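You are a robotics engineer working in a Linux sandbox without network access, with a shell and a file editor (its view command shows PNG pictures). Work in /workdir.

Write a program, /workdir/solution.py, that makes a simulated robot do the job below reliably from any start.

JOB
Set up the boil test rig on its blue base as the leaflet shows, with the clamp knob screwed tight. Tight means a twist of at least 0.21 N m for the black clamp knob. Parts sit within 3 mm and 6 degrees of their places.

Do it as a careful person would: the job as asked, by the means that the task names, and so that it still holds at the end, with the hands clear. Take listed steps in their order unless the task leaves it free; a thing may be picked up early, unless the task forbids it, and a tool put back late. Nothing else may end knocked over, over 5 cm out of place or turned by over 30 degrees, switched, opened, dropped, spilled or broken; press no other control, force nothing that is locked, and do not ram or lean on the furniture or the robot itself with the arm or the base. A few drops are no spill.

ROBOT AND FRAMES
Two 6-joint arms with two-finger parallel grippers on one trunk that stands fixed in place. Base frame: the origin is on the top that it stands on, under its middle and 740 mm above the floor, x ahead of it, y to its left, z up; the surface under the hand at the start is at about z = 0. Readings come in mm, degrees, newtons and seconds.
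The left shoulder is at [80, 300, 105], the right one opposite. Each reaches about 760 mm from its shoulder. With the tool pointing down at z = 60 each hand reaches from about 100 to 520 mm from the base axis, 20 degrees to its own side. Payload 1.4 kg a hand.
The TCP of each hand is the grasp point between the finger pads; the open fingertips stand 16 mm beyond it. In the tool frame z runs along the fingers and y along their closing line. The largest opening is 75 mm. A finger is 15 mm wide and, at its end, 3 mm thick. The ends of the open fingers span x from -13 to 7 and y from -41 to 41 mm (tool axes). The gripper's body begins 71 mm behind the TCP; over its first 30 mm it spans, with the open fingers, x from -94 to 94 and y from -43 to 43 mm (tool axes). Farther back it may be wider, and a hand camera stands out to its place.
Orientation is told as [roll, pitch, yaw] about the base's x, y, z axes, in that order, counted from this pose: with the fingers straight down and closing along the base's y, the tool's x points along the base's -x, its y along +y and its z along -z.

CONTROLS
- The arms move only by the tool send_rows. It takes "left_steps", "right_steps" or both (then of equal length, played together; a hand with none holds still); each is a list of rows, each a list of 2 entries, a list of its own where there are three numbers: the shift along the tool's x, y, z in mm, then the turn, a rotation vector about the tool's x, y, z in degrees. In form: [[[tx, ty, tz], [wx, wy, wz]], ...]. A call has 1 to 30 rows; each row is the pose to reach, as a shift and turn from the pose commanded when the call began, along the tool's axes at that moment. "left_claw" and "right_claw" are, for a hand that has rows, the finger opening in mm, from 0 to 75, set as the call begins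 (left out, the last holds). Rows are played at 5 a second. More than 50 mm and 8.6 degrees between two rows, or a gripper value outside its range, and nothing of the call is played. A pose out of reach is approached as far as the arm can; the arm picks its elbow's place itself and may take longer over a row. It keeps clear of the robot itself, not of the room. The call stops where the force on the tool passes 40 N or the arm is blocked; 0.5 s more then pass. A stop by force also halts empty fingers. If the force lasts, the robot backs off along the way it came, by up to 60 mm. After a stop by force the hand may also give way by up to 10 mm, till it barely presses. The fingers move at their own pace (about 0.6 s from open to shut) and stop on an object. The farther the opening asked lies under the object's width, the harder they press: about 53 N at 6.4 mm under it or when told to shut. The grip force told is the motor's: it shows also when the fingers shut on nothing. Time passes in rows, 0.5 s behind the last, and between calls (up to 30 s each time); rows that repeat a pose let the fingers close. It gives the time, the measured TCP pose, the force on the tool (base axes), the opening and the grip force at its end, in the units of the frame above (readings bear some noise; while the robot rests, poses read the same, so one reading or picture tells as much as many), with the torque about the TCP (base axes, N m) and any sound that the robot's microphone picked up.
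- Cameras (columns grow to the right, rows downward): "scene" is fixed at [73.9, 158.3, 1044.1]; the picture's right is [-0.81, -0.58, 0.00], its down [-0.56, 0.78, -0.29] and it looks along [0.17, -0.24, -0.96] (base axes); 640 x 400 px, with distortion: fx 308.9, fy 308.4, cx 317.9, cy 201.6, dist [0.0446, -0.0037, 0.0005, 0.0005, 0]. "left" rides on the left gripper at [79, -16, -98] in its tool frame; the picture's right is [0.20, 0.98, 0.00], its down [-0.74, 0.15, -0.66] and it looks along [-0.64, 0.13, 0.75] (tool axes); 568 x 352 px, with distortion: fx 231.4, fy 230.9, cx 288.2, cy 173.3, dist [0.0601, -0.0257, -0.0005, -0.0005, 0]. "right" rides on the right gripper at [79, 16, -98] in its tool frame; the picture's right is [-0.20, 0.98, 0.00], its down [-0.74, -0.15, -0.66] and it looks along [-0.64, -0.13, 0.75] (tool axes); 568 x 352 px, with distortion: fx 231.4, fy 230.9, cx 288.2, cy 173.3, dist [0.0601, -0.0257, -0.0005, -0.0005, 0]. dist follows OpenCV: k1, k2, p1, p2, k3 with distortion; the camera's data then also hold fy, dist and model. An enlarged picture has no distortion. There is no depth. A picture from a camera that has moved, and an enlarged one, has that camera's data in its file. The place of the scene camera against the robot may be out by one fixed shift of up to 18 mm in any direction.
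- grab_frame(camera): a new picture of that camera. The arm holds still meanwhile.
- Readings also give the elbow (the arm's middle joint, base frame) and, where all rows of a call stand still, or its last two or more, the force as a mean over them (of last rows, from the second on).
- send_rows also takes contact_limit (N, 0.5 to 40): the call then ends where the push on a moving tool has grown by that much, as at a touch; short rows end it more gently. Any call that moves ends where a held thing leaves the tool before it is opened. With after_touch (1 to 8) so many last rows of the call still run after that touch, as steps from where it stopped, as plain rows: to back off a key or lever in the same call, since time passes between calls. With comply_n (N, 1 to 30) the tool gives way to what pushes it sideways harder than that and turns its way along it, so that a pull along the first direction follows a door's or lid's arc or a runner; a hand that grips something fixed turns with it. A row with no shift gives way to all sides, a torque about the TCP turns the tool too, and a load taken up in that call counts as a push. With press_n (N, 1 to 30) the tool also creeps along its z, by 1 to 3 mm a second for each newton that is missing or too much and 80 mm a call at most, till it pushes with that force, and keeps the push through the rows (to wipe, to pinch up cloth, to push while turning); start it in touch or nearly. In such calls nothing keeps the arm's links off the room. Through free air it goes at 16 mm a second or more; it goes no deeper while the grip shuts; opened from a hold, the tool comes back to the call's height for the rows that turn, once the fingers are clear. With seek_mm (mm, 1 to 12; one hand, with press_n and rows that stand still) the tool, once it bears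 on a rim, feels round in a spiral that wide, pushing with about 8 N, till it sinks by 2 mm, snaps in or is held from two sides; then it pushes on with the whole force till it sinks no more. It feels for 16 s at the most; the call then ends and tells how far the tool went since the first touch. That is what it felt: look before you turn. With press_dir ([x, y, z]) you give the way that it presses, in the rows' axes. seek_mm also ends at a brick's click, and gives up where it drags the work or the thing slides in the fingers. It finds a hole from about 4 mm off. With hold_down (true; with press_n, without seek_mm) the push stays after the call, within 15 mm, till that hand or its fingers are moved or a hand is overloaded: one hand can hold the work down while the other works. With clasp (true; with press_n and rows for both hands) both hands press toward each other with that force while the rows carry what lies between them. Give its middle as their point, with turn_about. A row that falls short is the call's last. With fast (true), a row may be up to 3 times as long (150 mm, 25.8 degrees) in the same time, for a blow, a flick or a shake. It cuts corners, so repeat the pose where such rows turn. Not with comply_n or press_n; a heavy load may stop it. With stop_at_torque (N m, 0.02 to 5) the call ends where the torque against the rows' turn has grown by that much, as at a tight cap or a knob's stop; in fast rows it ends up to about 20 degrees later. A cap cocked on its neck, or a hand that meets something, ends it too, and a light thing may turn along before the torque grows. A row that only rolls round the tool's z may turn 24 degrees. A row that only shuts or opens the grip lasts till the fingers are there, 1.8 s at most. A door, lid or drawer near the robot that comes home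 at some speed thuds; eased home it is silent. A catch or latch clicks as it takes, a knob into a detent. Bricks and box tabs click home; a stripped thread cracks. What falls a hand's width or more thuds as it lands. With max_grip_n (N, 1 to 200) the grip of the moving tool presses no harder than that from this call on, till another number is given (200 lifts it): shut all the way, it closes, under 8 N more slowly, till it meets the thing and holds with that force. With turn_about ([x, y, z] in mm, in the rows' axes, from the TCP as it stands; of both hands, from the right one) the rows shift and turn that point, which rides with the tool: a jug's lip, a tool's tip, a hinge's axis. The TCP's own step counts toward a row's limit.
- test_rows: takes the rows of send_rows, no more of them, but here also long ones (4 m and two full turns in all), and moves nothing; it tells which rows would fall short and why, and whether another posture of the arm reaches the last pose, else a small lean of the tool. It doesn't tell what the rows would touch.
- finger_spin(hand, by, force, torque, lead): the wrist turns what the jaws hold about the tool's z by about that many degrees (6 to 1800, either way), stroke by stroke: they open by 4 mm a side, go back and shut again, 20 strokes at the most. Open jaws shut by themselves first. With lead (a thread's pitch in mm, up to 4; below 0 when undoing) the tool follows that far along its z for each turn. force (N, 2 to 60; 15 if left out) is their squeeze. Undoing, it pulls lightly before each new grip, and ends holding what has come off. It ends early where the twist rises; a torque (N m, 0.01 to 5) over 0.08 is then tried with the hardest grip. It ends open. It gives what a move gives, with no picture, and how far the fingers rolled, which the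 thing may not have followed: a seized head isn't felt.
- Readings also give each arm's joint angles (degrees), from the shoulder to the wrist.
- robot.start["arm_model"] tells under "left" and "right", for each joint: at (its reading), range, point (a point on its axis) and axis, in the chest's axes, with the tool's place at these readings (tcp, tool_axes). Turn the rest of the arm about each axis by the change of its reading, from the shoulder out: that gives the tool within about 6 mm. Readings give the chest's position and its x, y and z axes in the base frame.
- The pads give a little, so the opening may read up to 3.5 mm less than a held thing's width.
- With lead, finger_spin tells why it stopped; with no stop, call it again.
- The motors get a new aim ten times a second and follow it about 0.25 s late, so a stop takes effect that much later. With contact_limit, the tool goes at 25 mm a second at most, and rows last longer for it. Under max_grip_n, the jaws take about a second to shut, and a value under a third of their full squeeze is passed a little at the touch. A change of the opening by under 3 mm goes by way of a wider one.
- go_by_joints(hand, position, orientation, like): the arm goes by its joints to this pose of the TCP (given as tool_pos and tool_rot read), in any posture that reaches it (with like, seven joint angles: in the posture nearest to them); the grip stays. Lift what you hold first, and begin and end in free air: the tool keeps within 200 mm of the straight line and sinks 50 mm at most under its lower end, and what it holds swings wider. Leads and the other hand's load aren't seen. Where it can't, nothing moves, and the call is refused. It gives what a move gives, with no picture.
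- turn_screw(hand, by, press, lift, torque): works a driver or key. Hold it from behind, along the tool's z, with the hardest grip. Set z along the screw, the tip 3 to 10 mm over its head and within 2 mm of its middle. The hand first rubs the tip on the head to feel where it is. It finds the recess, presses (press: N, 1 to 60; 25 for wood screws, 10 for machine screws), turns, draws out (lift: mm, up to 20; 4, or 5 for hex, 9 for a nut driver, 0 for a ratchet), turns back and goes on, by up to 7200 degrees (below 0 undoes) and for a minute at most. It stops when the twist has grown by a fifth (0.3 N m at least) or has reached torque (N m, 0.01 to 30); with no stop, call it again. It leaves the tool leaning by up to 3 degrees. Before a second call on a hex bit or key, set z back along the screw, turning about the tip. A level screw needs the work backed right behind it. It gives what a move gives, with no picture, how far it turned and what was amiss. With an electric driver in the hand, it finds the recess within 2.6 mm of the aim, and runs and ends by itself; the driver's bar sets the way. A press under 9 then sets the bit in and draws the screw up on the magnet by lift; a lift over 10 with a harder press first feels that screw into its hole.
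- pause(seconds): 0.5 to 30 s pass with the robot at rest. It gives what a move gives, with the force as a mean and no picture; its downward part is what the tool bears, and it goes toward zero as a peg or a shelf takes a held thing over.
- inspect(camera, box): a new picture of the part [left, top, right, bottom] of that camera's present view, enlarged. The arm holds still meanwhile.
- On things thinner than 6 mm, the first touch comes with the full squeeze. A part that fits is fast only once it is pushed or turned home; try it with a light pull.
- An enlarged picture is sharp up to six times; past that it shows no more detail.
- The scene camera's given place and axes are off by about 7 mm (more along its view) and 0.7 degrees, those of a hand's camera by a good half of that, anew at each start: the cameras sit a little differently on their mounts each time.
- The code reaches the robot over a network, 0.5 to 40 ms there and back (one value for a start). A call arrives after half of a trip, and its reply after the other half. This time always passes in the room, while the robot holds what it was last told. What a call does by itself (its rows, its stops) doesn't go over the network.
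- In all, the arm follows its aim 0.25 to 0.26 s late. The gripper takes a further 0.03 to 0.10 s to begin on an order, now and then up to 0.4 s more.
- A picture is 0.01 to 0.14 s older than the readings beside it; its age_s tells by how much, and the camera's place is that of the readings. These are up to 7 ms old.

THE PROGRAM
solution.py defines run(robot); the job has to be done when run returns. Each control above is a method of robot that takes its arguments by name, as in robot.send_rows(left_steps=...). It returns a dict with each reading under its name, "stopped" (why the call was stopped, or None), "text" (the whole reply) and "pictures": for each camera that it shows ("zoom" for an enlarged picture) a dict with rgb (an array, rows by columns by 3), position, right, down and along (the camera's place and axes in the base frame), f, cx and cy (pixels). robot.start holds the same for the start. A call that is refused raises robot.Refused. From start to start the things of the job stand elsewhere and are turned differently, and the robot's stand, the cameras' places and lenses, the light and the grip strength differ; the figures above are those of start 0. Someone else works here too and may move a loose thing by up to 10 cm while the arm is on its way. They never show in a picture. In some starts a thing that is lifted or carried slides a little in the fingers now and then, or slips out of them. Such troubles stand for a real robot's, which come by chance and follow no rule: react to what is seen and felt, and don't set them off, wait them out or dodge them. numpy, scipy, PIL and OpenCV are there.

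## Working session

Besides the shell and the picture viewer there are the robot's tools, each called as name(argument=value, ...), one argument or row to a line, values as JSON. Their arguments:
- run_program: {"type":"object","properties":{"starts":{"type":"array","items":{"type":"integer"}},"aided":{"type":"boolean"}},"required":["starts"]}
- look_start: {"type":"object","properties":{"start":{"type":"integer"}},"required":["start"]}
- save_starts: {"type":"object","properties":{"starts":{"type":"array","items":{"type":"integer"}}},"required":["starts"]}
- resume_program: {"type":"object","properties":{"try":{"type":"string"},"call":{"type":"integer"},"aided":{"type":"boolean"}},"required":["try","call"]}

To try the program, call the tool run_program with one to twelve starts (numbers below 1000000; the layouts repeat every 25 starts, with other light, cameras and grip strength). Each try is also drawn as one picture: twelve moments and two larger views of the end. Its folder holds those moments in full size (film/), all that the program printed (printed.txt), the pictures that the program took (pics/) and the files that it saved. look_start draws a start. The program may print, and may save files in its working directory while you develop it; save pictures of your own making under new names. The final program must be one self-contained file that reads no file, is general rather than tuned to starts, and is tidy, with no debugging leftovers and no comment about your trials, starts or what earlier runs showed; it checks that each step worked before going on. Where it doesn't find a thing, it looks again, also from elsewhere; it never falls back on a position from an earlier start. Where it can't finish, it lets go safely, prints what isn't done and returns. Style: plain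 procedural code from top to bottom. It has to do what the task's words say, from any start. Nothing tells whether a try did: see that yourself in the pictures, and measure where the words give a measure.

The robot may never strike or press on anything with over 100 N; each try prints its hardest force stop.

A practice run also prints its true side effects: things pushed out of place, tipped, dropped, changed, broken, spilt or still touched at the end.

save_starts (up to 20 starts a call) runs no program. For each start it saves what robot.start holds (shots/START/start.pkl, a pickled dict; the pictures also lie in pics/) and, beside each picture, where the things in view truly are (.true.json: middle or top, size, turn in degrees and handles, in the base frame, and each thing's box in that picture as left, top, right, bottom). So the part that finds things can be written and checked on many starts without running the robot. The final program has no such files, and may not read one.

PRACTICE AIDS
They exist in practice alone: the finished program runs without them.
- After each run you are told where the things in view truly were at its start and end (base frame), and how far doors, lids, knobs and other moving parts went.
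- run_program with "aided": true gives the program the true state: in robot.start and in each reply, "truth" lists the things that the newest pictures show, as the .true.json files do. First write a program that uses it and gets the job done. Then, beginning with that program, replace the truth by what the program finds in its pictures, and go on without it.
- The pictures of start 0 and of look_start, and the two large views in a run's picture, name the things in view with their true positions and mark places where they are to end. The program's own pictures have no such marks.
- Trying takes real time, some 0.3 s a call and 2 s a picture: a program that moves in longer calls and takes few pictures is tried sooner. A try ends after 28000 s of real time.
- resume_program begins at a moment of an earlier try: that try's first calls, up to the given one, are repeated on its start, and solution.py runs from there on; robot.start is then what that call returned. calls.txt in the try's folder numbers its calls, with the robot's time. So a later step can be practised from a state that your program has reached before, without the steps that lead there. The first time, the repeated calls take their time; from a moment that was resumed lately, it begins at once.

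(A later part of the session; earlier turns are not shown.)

```bash
cd /workdir; ls src; wc -l src/*; cat src/j_hand.py
```

```text
a_kin.py
b_mesh.py
c_fit.py
d_parts.py
e_space.py
f_motion.py
g_view.py
h_survey.py
i_plan.py
j_hand.py
z_run.py
   186 src/a_kin.py
    96 src/b_mesh.py
   172 src/c_fit.py
   141 src/d_parts.py
   168 src/e_space.py
   201 src/f_motion.py
   276 src/g_view.py
   218 src/h_survey.py
   178 src/i_plan.py
   597 src/j_hand.py
    13 src/z_run.py
  2246 total


# ---------------------------------------------------------------- watching closely
# A track is what is known of one shape's pose: the pose and the information on it, kept up from picture to picture.

def new_track(shape, T, point, mm, degrees):
    """A track that is loose by so much along and about the axes of T's frame, at this point of that frame."""
    R, lever = T[:3, :3], point - apply(T, shape["middle"])
    rows = np.block([[R, np.radians(np.cross(R.T, lever)).T], [0 * R, R]])
    no_spin = np.diag([0, 0, 0, 0, 0, 20 * shape.get("round", False)])
    return Record(shape=shape, pose=T, known=rows.T @ held_by(mm, degrees) @ rows + no_spin, share=0.0, in_view=0.0)


def refit(track, sights, mm, count=400, tries=1):
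    """Bring the track up to these sights, seeking its edges within about so many millimetres, from so many first guesses."""
    pic, C, _ = sights[0]
    middle = track.shape["middle"]
    per_mm = pic["f"] / norm(apply(track.pose, middle) - C[:3, 3])
    reach = np.geomspace(max(mm * per_mm, 3), max(0.5 * per_mm, 2), 4)

    def merit(fit):
        gone = nudge_of(inverse(track.pose) @ fit.pose, middle)
        return fit.share - 0.004 * gone @ track.known @ gone

    starts = SCATTER[:tries] @ np.linalg.cholesky(np.linalg.inv(track.known)).T
    fit = max((fit_pose(track.shape, track.pose, sights, track.known, reach, count, start) for start in starts), key=merit)
    track.share, track.in_view = fit.share, fit.in_view
    if fit.share > SEEN:
        track.pose = fit.pose
        track.known = np.linalg.inv(np.linalg.inv(track.known + fit.told) + np.linalg.inv(held_by(0.4, 0.25)))
    return fit.share > SEEN


def missing(track):
    return track.share < SEEN and track.in_view > 0.3


SEEN = 0.42
SCATTER = np.vstack([np.zeros(6), np.kron(np.random.default_rng(0).normal(size=(30, 6)), [[1.2], [-1.2]])])


def box_around(kind, T, margin):
    skin = apply(T, kind.skin)
    return corners_around((skin.min(0) + skin.max(0)) / 2, np.ptp(skin, axis=0) / 2 + margin)


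def hold_track(arm, looseness=1.0):
    return new_track(arm.load.kind.shape, arm.hold, PINCH, looseness * np.array([1.5, 0.8, 1.5]), looseness * np.array([1.5, 4, 2]))


def watch_hold(job, arm, track, pics):
    """See how the hand holds its load; if that matches worse than before, it may have slid, and is sought more widely."""
    back = inverse(tool_pose(job, arm))
    sights = [(pic, back @ C, [(shape, back @ T) for shape, T in blockers]) for pic, C, blockers in sights_of(job, pics, arm.load)]
    usual = track.share or 0.68
    refit(track, sights, 3, tries=3 if track.share else 9)
    for looseness, poor in ((3, usual - 0.08), (8, SEEN + 0.06)):
        if track.share < poor:
            wide = hold_track(arm, looseness)
            refit(wide, sights, 4, tries=33)
            track = wide if wide.share > max(track.share + 0.06, SEEN) else track
    if missing(track) and arm.load.kind is SCREEN:
        lose_load(job, arm)
    arm.hold = track.pose
    return track


# ---------------------------------------------------------------- watching the rig
# A camera tells little along its line of sight, so the free hand watches from the side. While the hands work at the
# rig, each arm's frame is trimmed till the rig lies in its pictures where it is held to be.

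SWAYING = (POT_RING, POT, LID, BUNG, PROBE_ARM, KNOB, THERMOMETER)
RIG_CORNERS = corners_around((0, 0, 95), (67, 100, 95))


def trim(job, arm, pics, things):
    """Set the arm's frame, and with it these pictures of its camera, right by the base and the things on it.

    Where that matches badly, the base may have been pushed over the board, and is sought more widely.
    """
    back, sights = inverse(job.base.pose), sights_of(job, pics, job.base, *things)
    shape = mesh(*[placed(back @ thing.pose, solid) for thing in (job.base, *things) for solid in thing.kind.solids])
    track = arm.rig or new_track(shape, job.base.pose, tool_pose(job, arm)[:3, 3], 2.0, (0.35, 0.35, 0.6))
    track.shape, track.pose = shape, job.base.pose
    refit(track, sights, 2.5 if arm.rig else 5, 1200)
    if track.share < 0.58 and track.in_view > 0.1:
        wide = new_track(shape, job.base.pose, apply(job.base.pose, (*POST, 80)), (7, 7, 1.5), (0.3, 0.3, 4))
        if refit(wide, sights, 6, 300, 41) and refit(wide, sights, 2.5, 1200) and wide.share > track.share + 0.06:
            track = wide
    arm.rig, shift = track, job.base.pose @ inverse(track.pose)
    arm.foot = shift @ arm.foot
    for pic in pics:
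        pic["pose"] = shift @ pic["pose"]


def end_trims(job):
    """Undo the trims. The base is loose, so most of what they agree on is taken for a move of its own."""
    middle = apply(job.base.pose, BASE.middle)
    seen = [nudge_of(FOOT[arm.hand] @ inverse(arm.foot), middle) for arm in job.arms.values() if arm.rig]
    if seen:
        move = np.mean(seen, 0) * (1, 1, 0, 0, 0, 1)
        shift = nudge(move * np.clip(norm(move) / 5, 0.5, 1), middle)
        for thing in (job.base, *job.mounted):
            thing.pose = shift @ thing.pose
    for arm in job.arms.values():
        arm.foot, arm.rig = FOOT[arm.hand], None


def review(job, pics, things):
    """See anew how these mounted things sit, each starting from where the thing that bears it now is."""
    before = {thing: thing.pose for thing in (job.base, *job.mounted)}
    for thing, step in zip(job.mounted, LEAFLET_STEPS):
        bearer = receiver(job, step)
        if thing in things:
            thing.pose = bearer.pose @ between(step.seat, inverse(before[bearer]) @ thing.pose, 0.7)
            track = new_track(thing.kind.shape, thing.pose, thing.pose[:3, 3], (0.6, 0.6, 1.5 if step.kind is KNOB else 0.5), (1.2, 1.2, 2))
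            if refit(track, sights_of(job, pics, thing), 2.5, 300) and track.in_view > 0.15:
                thing.pose = track.pose


def watch_rig(job, viewers, points, anew):
    """Close pictures of the points from these hands, in trimmed frames; anew, the things that can sway are reviewed too."""
    close, swaying = [], [thing for thing in job.mounted if thing.kind in SWAYING]
    for arm in viewers:
        for holder in filter(lambda holder: holder.load, job.arms.values()):
            holder.load.pose = tool_pose(job, holder) @ holder.hold
        pics = [look(job, arm, points), look(job, arm, apply(job.base.pose, RIG_CORNERS))]
        if anew and swaying and arm is not viewers[-1]:
            trim(job, arm, pics, [thing for thing in job.mounted if thing not in swaying])
            review(job, pics, swaying)
        trim(job, arm, pics, job.mounted)
        close.append(pics[0])
    return [{**pic, "grippers": grippers_of(job)} for pic in close]


def post_witness(job, arm, points, tools):
    """Bring the other hand to where it sees the points from the side, clear of this arm at those tool poses.

    Gives the arms to look with, this one last.
    """
    middle = points.mean(0)
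    own = unit(apply(tools[0], arm.given_mount[:3, 3]) - middle)

    def liking(_, q, eyes):
        ways = eyes - middle
        across = np.linalg.norm(np.cross(unit(ways), own), axis=1)
        return 5 * np.minimum(across, 0.9) - np.abs(elevation(ways) - 30) / 20 - np.abs(np.linalg.norm(ways, axis=1) - 250) / 100

    keep_off = [b for T in tools for b in arm_blocks(arm, solve_joints(arm.foot, T), opening_of(job, arm) + RELEASE_GAP)]
    try:
        return [take_view(job, best_views(job, [other_arm(job, arm)], points, liking, keep_off=keep_off, margin=28), False), arm]
    except Trouble:
        go_home(job, other_arm(job, arm))
        return [arm]


# ---------------------------------------------------------------- taking and setting down

def pinch_height(job, arm):
    return apply(tool_pose(job, arm), PINCH)[2]


def lead_of(job, arm):
    """How far the aim lies below the hand; it grows as the hand presses down."""
    return np.diff(apply(chain(arm.foot, np.array([arm.aim, read_joints(job, arm)]))[-1], PINCH)[:, 2])[0]


def lift(job, arm, T):
    if not glide(job, arm, T, 14.0):
        glide(job, arm, T, 14.0)


def over(thing, T, tool):
    """The tool drawn up along its pads till its fingertips are well clear of the thing at T."""
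    depth = apply(T, thing.kind.skin)[:, 2].max() - apply(tool, PINCH)[2]
    return shifted(tool, max(BENCH_RISES[0], depth + 20) * upward(tool))


def take(job, thing, plan):
    """Come down on the thing, following it in the pictures, and lift it as far as planned."""
    arm, kind, up = plan.arm, thing.kind, upward(plan.tool)
    tool_on_part, planned, clear = inverse(thing.pose) @ plan.tool, plan.tool, over(thing, thing.pose, plan.tool)
    go_home(job, other_arm(job, arm))
    travel(job, arm, solve_joints(arm.foot, clear), plan.width + TAKE_GAP)
    tilt = 1.0 if abs(wrap(angle_between(thing.pose[:3, 2], Z), 90)) < 3 and len(leanings(job, thing.pose[:3, 3], kind.radius)) == 1 else 5.0
    track = new_track(kind.shape, thing.pose, apply(thing.pose, kind.middle), (4, 4, 2), (tilt, tilt, 6))
    try:
        for rise in (28, 17, 11):
            pic = look(job, arm, box_around(kind, thing.pose, 12))
            refit(track, sights_of(job, [pic], thing), 3, tries=17 if rise > 20 else 3)
            if missing(track) and (rise > 20 or track.share < 0.3):
                forget(job, thing, apply(thing.pose, kind.middle), "is not where it was")
            thing.pose = track.pose
            if max(np.divide(gap(thing.pose @ tool_on_part, planned), (10, 10))) > 1:
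                raise Trouble(f"the {kind.name} lies otherwise than planned")
            glide(job, arm, shifted(thing.pose @ tool_on_part, rise * up), 10.0)
        for rise in (7.5, 4.5, 2, 0):
            glide(job, arm, shifted(thing.pose @ tool_on_part, rise * up))
        if max(np.divide(gap(tool_pose(job, arm), thing.pose @ tool_on_part), (4, 3))) > 1:
            raise Trouble(f"the fingers could not get round the {kind.name}")
        set_claw(job, arm, 0)
        if not -4.5 < opening_of(job, arm) - plan.width < 2.5:
            set_claw(job, arm, plan.width + TAKE_GAP)
            raise Trouble(f"the fingers missed the {kind.name}")
        arm.load, arm.hold, arm.held_width, thing.held = thing, inverse(tool_pose(job, arm)) @ thing.pose, opening_of(job, arm), True
        arm.hold[1, 3] -= (arm.hold @ np.append(apply(tool_on_part, PINCH), 1))[1]
        arm.grip_width = plan.width
    finally:
        if not (arm.load and plan.in_place):
            lift(job, arm, clear)
    check_hold(job, arm)


def lower(job, arm, T, rises, steer_down_to, push=5.0):
    """Step down through the rises over the tool pose T till something holds the hand up; tells the rise left."""
    start, goal, arm.slack = lead_of(job, arm), apply(T, PINCH)[2], arm.aim - read_joints(job, arm)
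    for before, rise in zip([pinch_height(job, arm) - goal, *rises], rises):
        height = pinch_height(job, arm)
        if rise >= steer_down_to:
            done = glide(job, arm, shifted(T, rise * Z), 6.0)
        else:
            done = trace(job, arm, shifted(T, np.linspace(before * Z, rise * Z, 2 + int(abs(before - rise) / 6))))
        check_hold(job, arm)
        start += np.clip(lead_of(job, arm) - start, 0, 0.1 * abs(height - pinch_height(job, arm)))
        if not done or lead_of(job, arm) - start > push:
            break
    return pinch_height(job, arm) - goal


def let_go(job, arm):
    """Take the push off, and open the fingers just enough."""
    relax(job, arm)
    thing = arm.load
    thing.pose, thing.held, arm.load = tool_pose(job, arm) @ arm.hold, False, None
    set_claw(job, arm, arm.grip_width + RELEASE_GAP)


def set_down(job, arm, tool):
    """Put what the hand holds on the bench, with the tool at about that pose."""
    clear = over(arm.load, tool @ arm.hold, tool)
    travel(job, arm, solve_joints(arm.foot, clear))
    try:
        lower(job, arm, tool, (20, 9, 5, 2, -1, -3, -5), 2, 3.0)
        let_go(job, arm)
        set_claw(job, arm, arm.grip_width + TAKE_GAP)
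    finally:
        lift(job, arm, clear)


# ---------------------------------------------------------------- seating a part

def as_seated(job, step, T):
    """Of the poses that are just like T for the step's part, the one that is turned most like its seat."""
    poses = T @ step.kind.same
    return poses[(poses[:, :3, :3] * seat_of(job, step)[:3, :3]).sum((1, 2)).argmax()]


def at_seat(job, step, T):
    """Is the step's part, at this pose, on its way in?"""
    off = inverse(seat_of(job, step)) @ as_seated(job, step, T)
    return norm(off[:2, 3]) < 7 and -5 < off[2, 3] < step.entry + 6 and angle_between(off[:3, 2], Z) < 12


def misfit(job, step, T):
    """How badly the step's part sits at this pose; up to 1 is good, and 1.35 about the most that will do."""
    seat = receiver(job, step).pose @ step.seat
    point = 90 * X if step.kind in (POT_RING, PROBE_ARM) else step.kind.foot if step.kind is SCREEN else step.kind.middle
    height, tilt = apply(inverse(seat), T[:3, 3])[2], angle_between(T[:3, 2], seat[:3, 2])
    from_place, from_best = (norm((apply(T, point) - apply(goal, point))[:2]) for goal in (place_of(job, step), seat_of(job, step)))
    aside = min(from_place, from_best + 1)
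    return max((height if step.kind is KNOB else abs(height)) / (3.2 if step.kind is PROBE_ARM else 2.2), tilt / 4.5, aside / 2.2)


def put_in(job, arm, step, viewers, drop):
    """Line up what the hand holds by the pictures and lower it; where it is held up, look again and try once more."""
    planned, track = seat_of(job, step) @ inverse(arm.hold), hold_track(arm)
    height = pinch_height(job, arm) - apply(planned, PINCH)[2]
    halts = step.entry + np.array([15, 8, 5.5]) if height > step.entry + 10 else [min(height + 3, step.entry + 5.5)] * 2
    for attempt in range(4):
        for number, rise in enumerate(halts):
            now = tool_pose(job, arm) @ arm.hold
            points = np.vstack([box_around(step.kind, now, 8), box_around(step.kind, shifted(now, -min(rise + 8, 30) * Z), 14)])
            pics = watch_rig(job, viewers, points, number == 0)
            track = watch_hold(job, arm, track, pics)
            review(job, pics, [receiver(job, step)])
            goal = seat_of(job, step) @ inverse(arm.hold)
            if max(np.divide(gap(goal, planned), (12, 8))) > 1:
                raise Trouble(f"the {step.kind.name} has slid in the fingers")
            glide(job, arm, shifted(goal, rise * Z), 6.0)
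            check_hold(job, arm)
        rises = [rise for rise in step.entry + np.r_[3, 0.5, -2, -4.5, -8:-200:-9] if drop + 1.5 < rise < halts[-1]]
        left = lower(job, arm, goal, rises + [drop] + [-1.5, -2.5, -3.5] * int(drop == 0), step.entry - 3, 5.0 + attempt)
        if left < drop + 2.5 or (attempt and left < step.entry - 12):
            return left
        relax(job, arm)
        halts = [min(left + 7, step.entry + 5.5)] * 2
        glide(job, arm, shifted(goal, halts[0] * Z), 6.0)
    raise Trouble(f"the {step.kind.name} stopped {left:.0f} mm short of its seat")


def check_seat(job, step, thing, viewers):
    """Look whether the thing, now free, sits where it should; only then does it count as mounted."""
    guesses, thing.pose = (seat_of(job, step), thing.pose), seat_of(job, step)
    pics = watch_rig(job, viewers, box_around(step.kind, thing.pose, 22), True)
    tracks = [new_track(step.kind.shape, T, T[:3, 3], mm, 2.5) for T, mm in zip(guesses, (1.2, (2.5, 2.5, 4)))]
    for track, tries in zip(tracks, (5, 13)):
        refit(track, sights_of(job, pics, thing), 2.5, tries=tries)
    track = tracks[int(tracks[1].share > tracks[0].share + 0.05)]
    if track.in_view > 0.15:
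        if track.share < SEEN:
            forget(job, thing, thing.pose[:3, 3] * (1, 1, 0), "is not in its seat")
        thing.pose = track.pose
        if misfit(job, step, thing.pose) > job.leeway:
            job.leeway = min(job.leeway + 0.2, 1.6)
            raise Trouble(f"the {step.kind.name} sits askew")
    thing.seated = True
    job.mounted.append(thing)


def seat(job, arm, step, tool, drop):
    """Put what the hand holds into its seat, with the tool ending at about that pose, and see that it sits."""
    thing, place = arm.load, seat_of(job, step)
    arm.hold = inverse(tool) @ as_seated(job, step, tool @ arm.hold)
    top = step.entry + 26
    if at_seat(job, step, tool_pose(job, arm) @ arm.hold):
        top = min(top, pinch_height(job, arm) - apply(tool, PINCH)[2] + BENCH_RISES[0])
    else:
        go_home(job, other_arm(job, arm))
        travel(job, arm, solve_joints(arm.foot, shifted(tool, top * Z)))
    skin = job.dice.permutation(step.kind.skin)[:12]
    points = np.vstack([apply(shifted(place, (min(top, step.entry) + 8) * Z), skin * (1, 1, 0.3) + 0.7 * step.kind.foot),
                        apply(place, skin[:6] * (1, 1, 0) + (2 * step.kind.middle[2] - step.kind.foot[2] + 4) * Z)])
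    viewers = post_witness(job, arm, points, shifted(tool, np.linspace(top * Z, drop * Z, 4)))
    try:
        try:
            check_hold(job, arm)
            left = put_in(job, arm, step, viewers, drop)
            let_go(job, arm)
        except Trouble as trouble:
            if arm.load:
                raise
            print(trouble)
            thing.pose, thing.held = tool_pose(job, arm) @ arm.hold, False
            job.things.append(thing)
            set_claw(job, arm, arm.grip_width + RELEASE_GAP)
        lift(job, arm, shifted(tool_pose(job, arm), min(22, apply(tool, PINCH)[2] + top - pinch_height(job, arm)) * Z))
        arm.rig = None
        check_seat(job, step, thing, viewers)
    finally:
        if not arm.load or top > step.entry + 10:
            lift(job, arm, shifted(tool, top * Z))
        end_trims(job)


def only_hold(arm):
    return Record(tools=inverse(arm.hold)[None], widths=np.array([arm.grip_width]), costs=np.zeros(1))


def put_aside(job, arm):
    """Set what the hand holds on the bench: at one of the rated stops or, failing these, just as it hangs."""
    thing = arm.load
    tool = best_stop(job, arm, thing, only_hold(arm))[2]
    if tool is None:
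        turns = np.array([tool_axes(yaw, 20) for yaw in range(0, 360, 45)]) @ arm.hold[:3, :3]
        job.stops = [(0.0, T) for T in free_places(job, thing, turns)]
        tool = best_stop(job, arm, thing, only_hold(arm))[2]
    if tool is None:
        raise Trouble(f"there is no place to set the {thing.kind.name} down")
    job.stops = []
    set_down(job, arm, tool)


def deliver(job, arm, step):
    """Take what the hand holds to its seat or, if this hold won't do for that, to a stop on the bench."""
    thing = arm.load
    check_hold(job, arm)
    track = watch_hold(job, arm, hold_track(arm), [look(job, arm, box_around(thing.kind, tool_pose(job, arm) @ arm.hold, 14))])
    now = tool_pose(job, arm) @ arm.hold
    if at_seat(job, step, now):
        return seat(job, arm, step, seat_of(job, step) @ inverse(as_seated(job, step, now)) @ tool_pose(job, arm), 0)
    ways = ways_to_seat(job, arm, thing, only_hold(arm), step)
    if ways.costs[0] < (np.inf if job.direct else REGRIP_COST) and not missing(track):
        return seat(job, arm, step, ways.tools[0], ways.left[0])
    if thing.kind is SCREEN:
        raise Trouble("the draft screen cannot reach its slot in this hold")
    job.stops = job.stops or rate_stops(job, thing, {a: ways_to_seat(job, a, thing, holds_of(a, thing.kind), step).costs for a in job.arms.values()})
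    put_aside(job, arm)


# ---------------------------------------------------------------- screwing the knob tight
# The arm cannot point straight down that high, so the hand swings round the stud, stroke by stroke.

KNOB_DOWN = 183.5
FIRM_TWIST = 0.36
USUAL_DRAG = 0.08


def plan_strokes(job, knob):
    """The arm, the tool's pose at the start of a stroke, the width of the knob there, and the stroke's angle."""
    best = Record(cost=np.inf)
    for arm in job.arms.values():
        holds = holds_of(arm, KNOB)
        for stroke in (120, 105, 90, 75, 60, 45):
            ways = ways_at(job, arm, knob, holds, knob.pose, np.array([25.0, 0, -8]), drop=-8, stroke=stroke)
            costs = ways.costs + holds.costs + 400 / stroke
            if costs.min() < best.cost:
                best = Record(arm=arm, tool=ways.tools[costs.argmin()], width=holds.widths[costs.argmin()], stroke=stroke, cost=costs.min())
    if best.cost == np.inf:
        raise Trouble("there is no way to turn the knob")
    return best


def twist_felt(job, arm, axis):
    lever = (tool_pose(job, arm)[:3, 3] - axis) / 1000
    return job.reading[arm.hand + "_torque"][2] + np.cross(lever, job.reading[arm.hand + "_wrist_force"])[2]


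def yielding(job, arm):
    """A level shift that takes off the hand's sideways push on what it grips; the base would slide under little."""
    force = np.multiply(job.reading[arm.hand + "_wrist_force"], (1, 1, 0))
    return 0.45 * unit(force) * np.clip(norm(force) - 1.0, 0, 8)


def turn_once(job, plan, axis, drags, leap):
    """One clockwise stroke in leaps, and in small steps once the knob resists; gives the angle and whether it is firm.

    drags keeps what was felt at each angle before, which is the arm's own friction; only the twist beyond that counts.
    """
    arm, angle, start, twists = plan.arm, 0, tool_pose(job, plan.arm), [0.0]
    while angle < plan.stroke:
        goal = min(angle + 4 if twists[-1] > 0.15 else (angle // leap + 1) * leap, plan.stroke)
        poses = np.array([turned(start, -Z * a, axis) for a in [*np.linspace(angle, goal, 1 + math.ceil((goal - angle) / 6)), goal]])
        done, angle = trace(job, arm, [poses[0], *shifted(poses[1:], yielding(job, arm))]), goal
        felt, before = twist_felt(job, arm, axis), drags.setdefault(round(angle / 15), [USUAL_DRAG] * 2)
        twists.append(felt - np.median(before))
        before += [felt] if twists[-1] < 0.1 and leap > 10 else []
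        if not done or np.mean(twists[-3:]) > FIRM_TWIST or min(twists[-7:]) > 0.7 * FIRM_TWIST:
            return angle, done
    return angle, False


def watch_knob(job, viewers, knob):
    """See how high the knob stands on the stud."""
    end_trims(job)
    rest(job, 1.2)
    pics = watch_rig(job, viewers, box_around(KNOB, knob.pose, 22), False)
    track = new_track(KNOB.shape, knob.pose, knob.pose[:3, 3], (0.4, 0.4, 1.5), 1.0)
    refit(track, sights_of(job, pics, knob), 2, tries=7)
    height = apply(inverse(job.base.pose), track.pose[:3, 3])[2]
    knob.pose = job.base.pose @ pose((*POST, height))
    if missing(track) and height > KNOB_DOWN + 5 and job.setbacks > 1:
        job.mounted.remove(knob)
        forget(job, knob, knob.pose[:3, 3] * (1, 1, 0), "has left the stud")
    return height


def tighten(job, knob):
    """Turn the knob down its thread till it is home and resists firmly in two strokes running."""
    height = apply(inverse(job.base.pose), knob.pose[:3, 3])[2]
    knob.pose = job.base.pose @ pose((*POST, height))
    plan = plan_strokes(job, knob)
    arm, tool_on_knob, drags = plan.arm, inverse(knob.pose) @ plan.tool, {}
    go_home(job, other_arm(job, arm))
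    travel(job, arm, solve_joints(arm.foot, shifted(plan.tool, 25 * Z)), plan.width + TAKE_GAP)
    swept = [turned(shifted(plan.tool, rise * Z), -Z * a, knob.pose[:3, 3]) for rise in (-8, 20) for a in np.linspace(0, plan.stroke, 5)]
    viewers = post_witness(job, arm, apply(knob.pose, corners_around((0, 0, 0), (20, 20, 10))), swept)
    try:
        glide(job, arm, shifted(plan.tool, 14 * Z))
        strayed, firm = 0.0, False
        for stroke in range(round(9 * 360 / plan.stroke)):
            if stroke % 3 == 0 or strayed > 2.2 or firm:
                height = watch_knob(job, viewers, knob)
            start, axis = knob.pose @ tool_on_knob, knob.pose[:3, 3]
            for _ in range(2 + (stroke == 0)):
                glide(job, arm, start)
            set_claw(job, arm, 0)
            start = tool_pose(job, arm)
            if abs(opening_of(job, arm) - plan.width) > 4 or norm((apply(start, PINCH) - axis)[:2]) > 6:
                raise Trouble("the fingers missed the knob")
            axis = axis + start[:3, 1] * (start[:3, 1] @ (apply(start, PINCH) - axis))
            was_firm = firm
            angle, firm = turn_once(job, plan, axis, drags, 6 if firm else 35 if height > KNOB_DOWN + 3.5 else 15)
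            strayed = norm((apply(tool_pose(job, arm), PINCH) - knob.pose[:3, 3])[:2])
            set_claw(job, arm, plan.width + TAKE_GAP)
            if firm and was_firm and height < KNOB_DOWN + 3.5:
                job.tight = True
                return
            trace(job, arm, [turned(start, -Z * a, axis) for a in np.linspace(angle, 0, 1 + math.ceil(angle / 7.5))])
    finally:
        set_claw(job, arm, plan.width + TAKE_GAP)
        lift(job, arm, shifted(tool_pose(job, arm), 25 * Z))
        end_trims(job)
    raise Trouble("the knob did not come tight")


# ---------------------------------------------------------------- the job

def inspect_at(job, place):
    """Look closely from above at what lies at this place."""
    def liking(arm, q, eyes):
        ways = eyes - place
        return np.minimum(elevation(ways), 68) / 10 - np.abs(np.linalg.norm(ways, axis=1) - 260) / 60

    points = corners_around(place, (55, 55, 0))
    nearest = min(loose(job), key=lambda thing: norm(apply(thing.pose, thing.kind.middle) - place), default=None)
    scan(job, take_view(job, best_views(job, list(job.arms.values()), points, liking, nearest, checks=12)))


def locate(job, kind):
    """The loose things of this kind that were seen just now; looks near, then everywhere, then from other sides."""
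    if kind is SCREEN:
        return loose(job, kind) or [new_thing(job, SCREEN, job.bench @ T) for T in HOLDERS]
    for side in (0 * X, 0 * X, Y, -Y, X):
        for thing in loose(job, kind):
            job.last_place = apply(thing.pose, kind.middle)
            inspect_at(job, job.last_place)
            found = [t for t in loose(job, kind) if norm(t.pose[:3, 3] - job.last_place) < 140]
            if found:
                return found
        spots = bench_spots(job)
        if job.last_place is not None:
            spots, job.last_place = spots[np.linalg.norm(spots - job.last_place, axis=1) < 200], None
        survey(job, spots, lambda: loose(job, kind), side)
    raise Trouble(f"the {kind.name} was not found")


def fetch(job, step):
    """Take the step's part: where it sits askew in its seat, or else from the bench."""
    plans = []
    askew = [thing for thing in loose(job, step.kind) if at_seat(job, step, thing.pose)]
    for thing in askew or locate(job, step.kind):
        try:
            plans.append((plan_take(job, thing, step, bool(askew)), thing, job.stops))
        except Trouble as trouble:
            print(trouble)
    if not plans:
        raise Trouble(f"the {step.kind.name} is out of reach")
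    plan, thing, job.stops = min(plans, key=lambda entry: entry[0].cost)
    job.direct = plan.direct
    take(job, thing, plan)


def take_stock(job):
    """Forget where the loose parts lay, and look over the bench till all that are still wanted are found."""
    wanted = [step.kind for step in LEAFLET_STEPS[len(job.mounted):]]
    job.things = [thing for thing in job.things if thing.seated or thing.held or thing.kind is SCREEN]
    survey(job, bench_spots(job), lambda: all(len(loose(job, kind)) >= wanted.count(kind) for kind in wanted if kind in COLOURS))


def holders(job):
    return [arm for arm in job.arms.values() if arm.load]


def mount(job, step):
    """Carry out one step of the leaflet, starting afresh from how things stand after each setback."""
    job.setbacks, job.leeway = 0, 1.0
    for _ in range(24):
        try:
            if len(job.mounted) > LEAFLET_STEPS.index(step):
                if step.kind is KNOB:
                    tighten(job, job.mounted[-1])
                return
            if holders(job):
                deliver(job, holders(job)[0], step)
            else:
                fetch(job, step)
        except (Trouble, job.robot.Refused) as trouble:
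            job.setbacks += 1
            print(trouble)
            if job.setbacks % 6 == 0 and not holders(job):
                take_stock(job)
    raise Trouble(f"the {step.kind.name} could not be put in place")


def get_ready(job):
    raise_hands(job)
    first = find_base(job)
    park_arms(job)
    for arm in (first, other_arm(job, first)):
        calibrate(job, arm)
    find_leaflet(job)
    for T in HOLDERS:
        new_thing(job, SCREEN, job.bench @ T)
    take_stock(job)


def withdraw(job):
    """Set down what a hand still holds, and take both hands away from the rig."""
    for _ in range(3):
        for arm in job.arms.values():
            try:
                if arm.load:
                    put_aside(job, arm)
                go_home(job, arm)
            except Trouble as trouble:
                job.setbacks += 1
                print(trouble)
```

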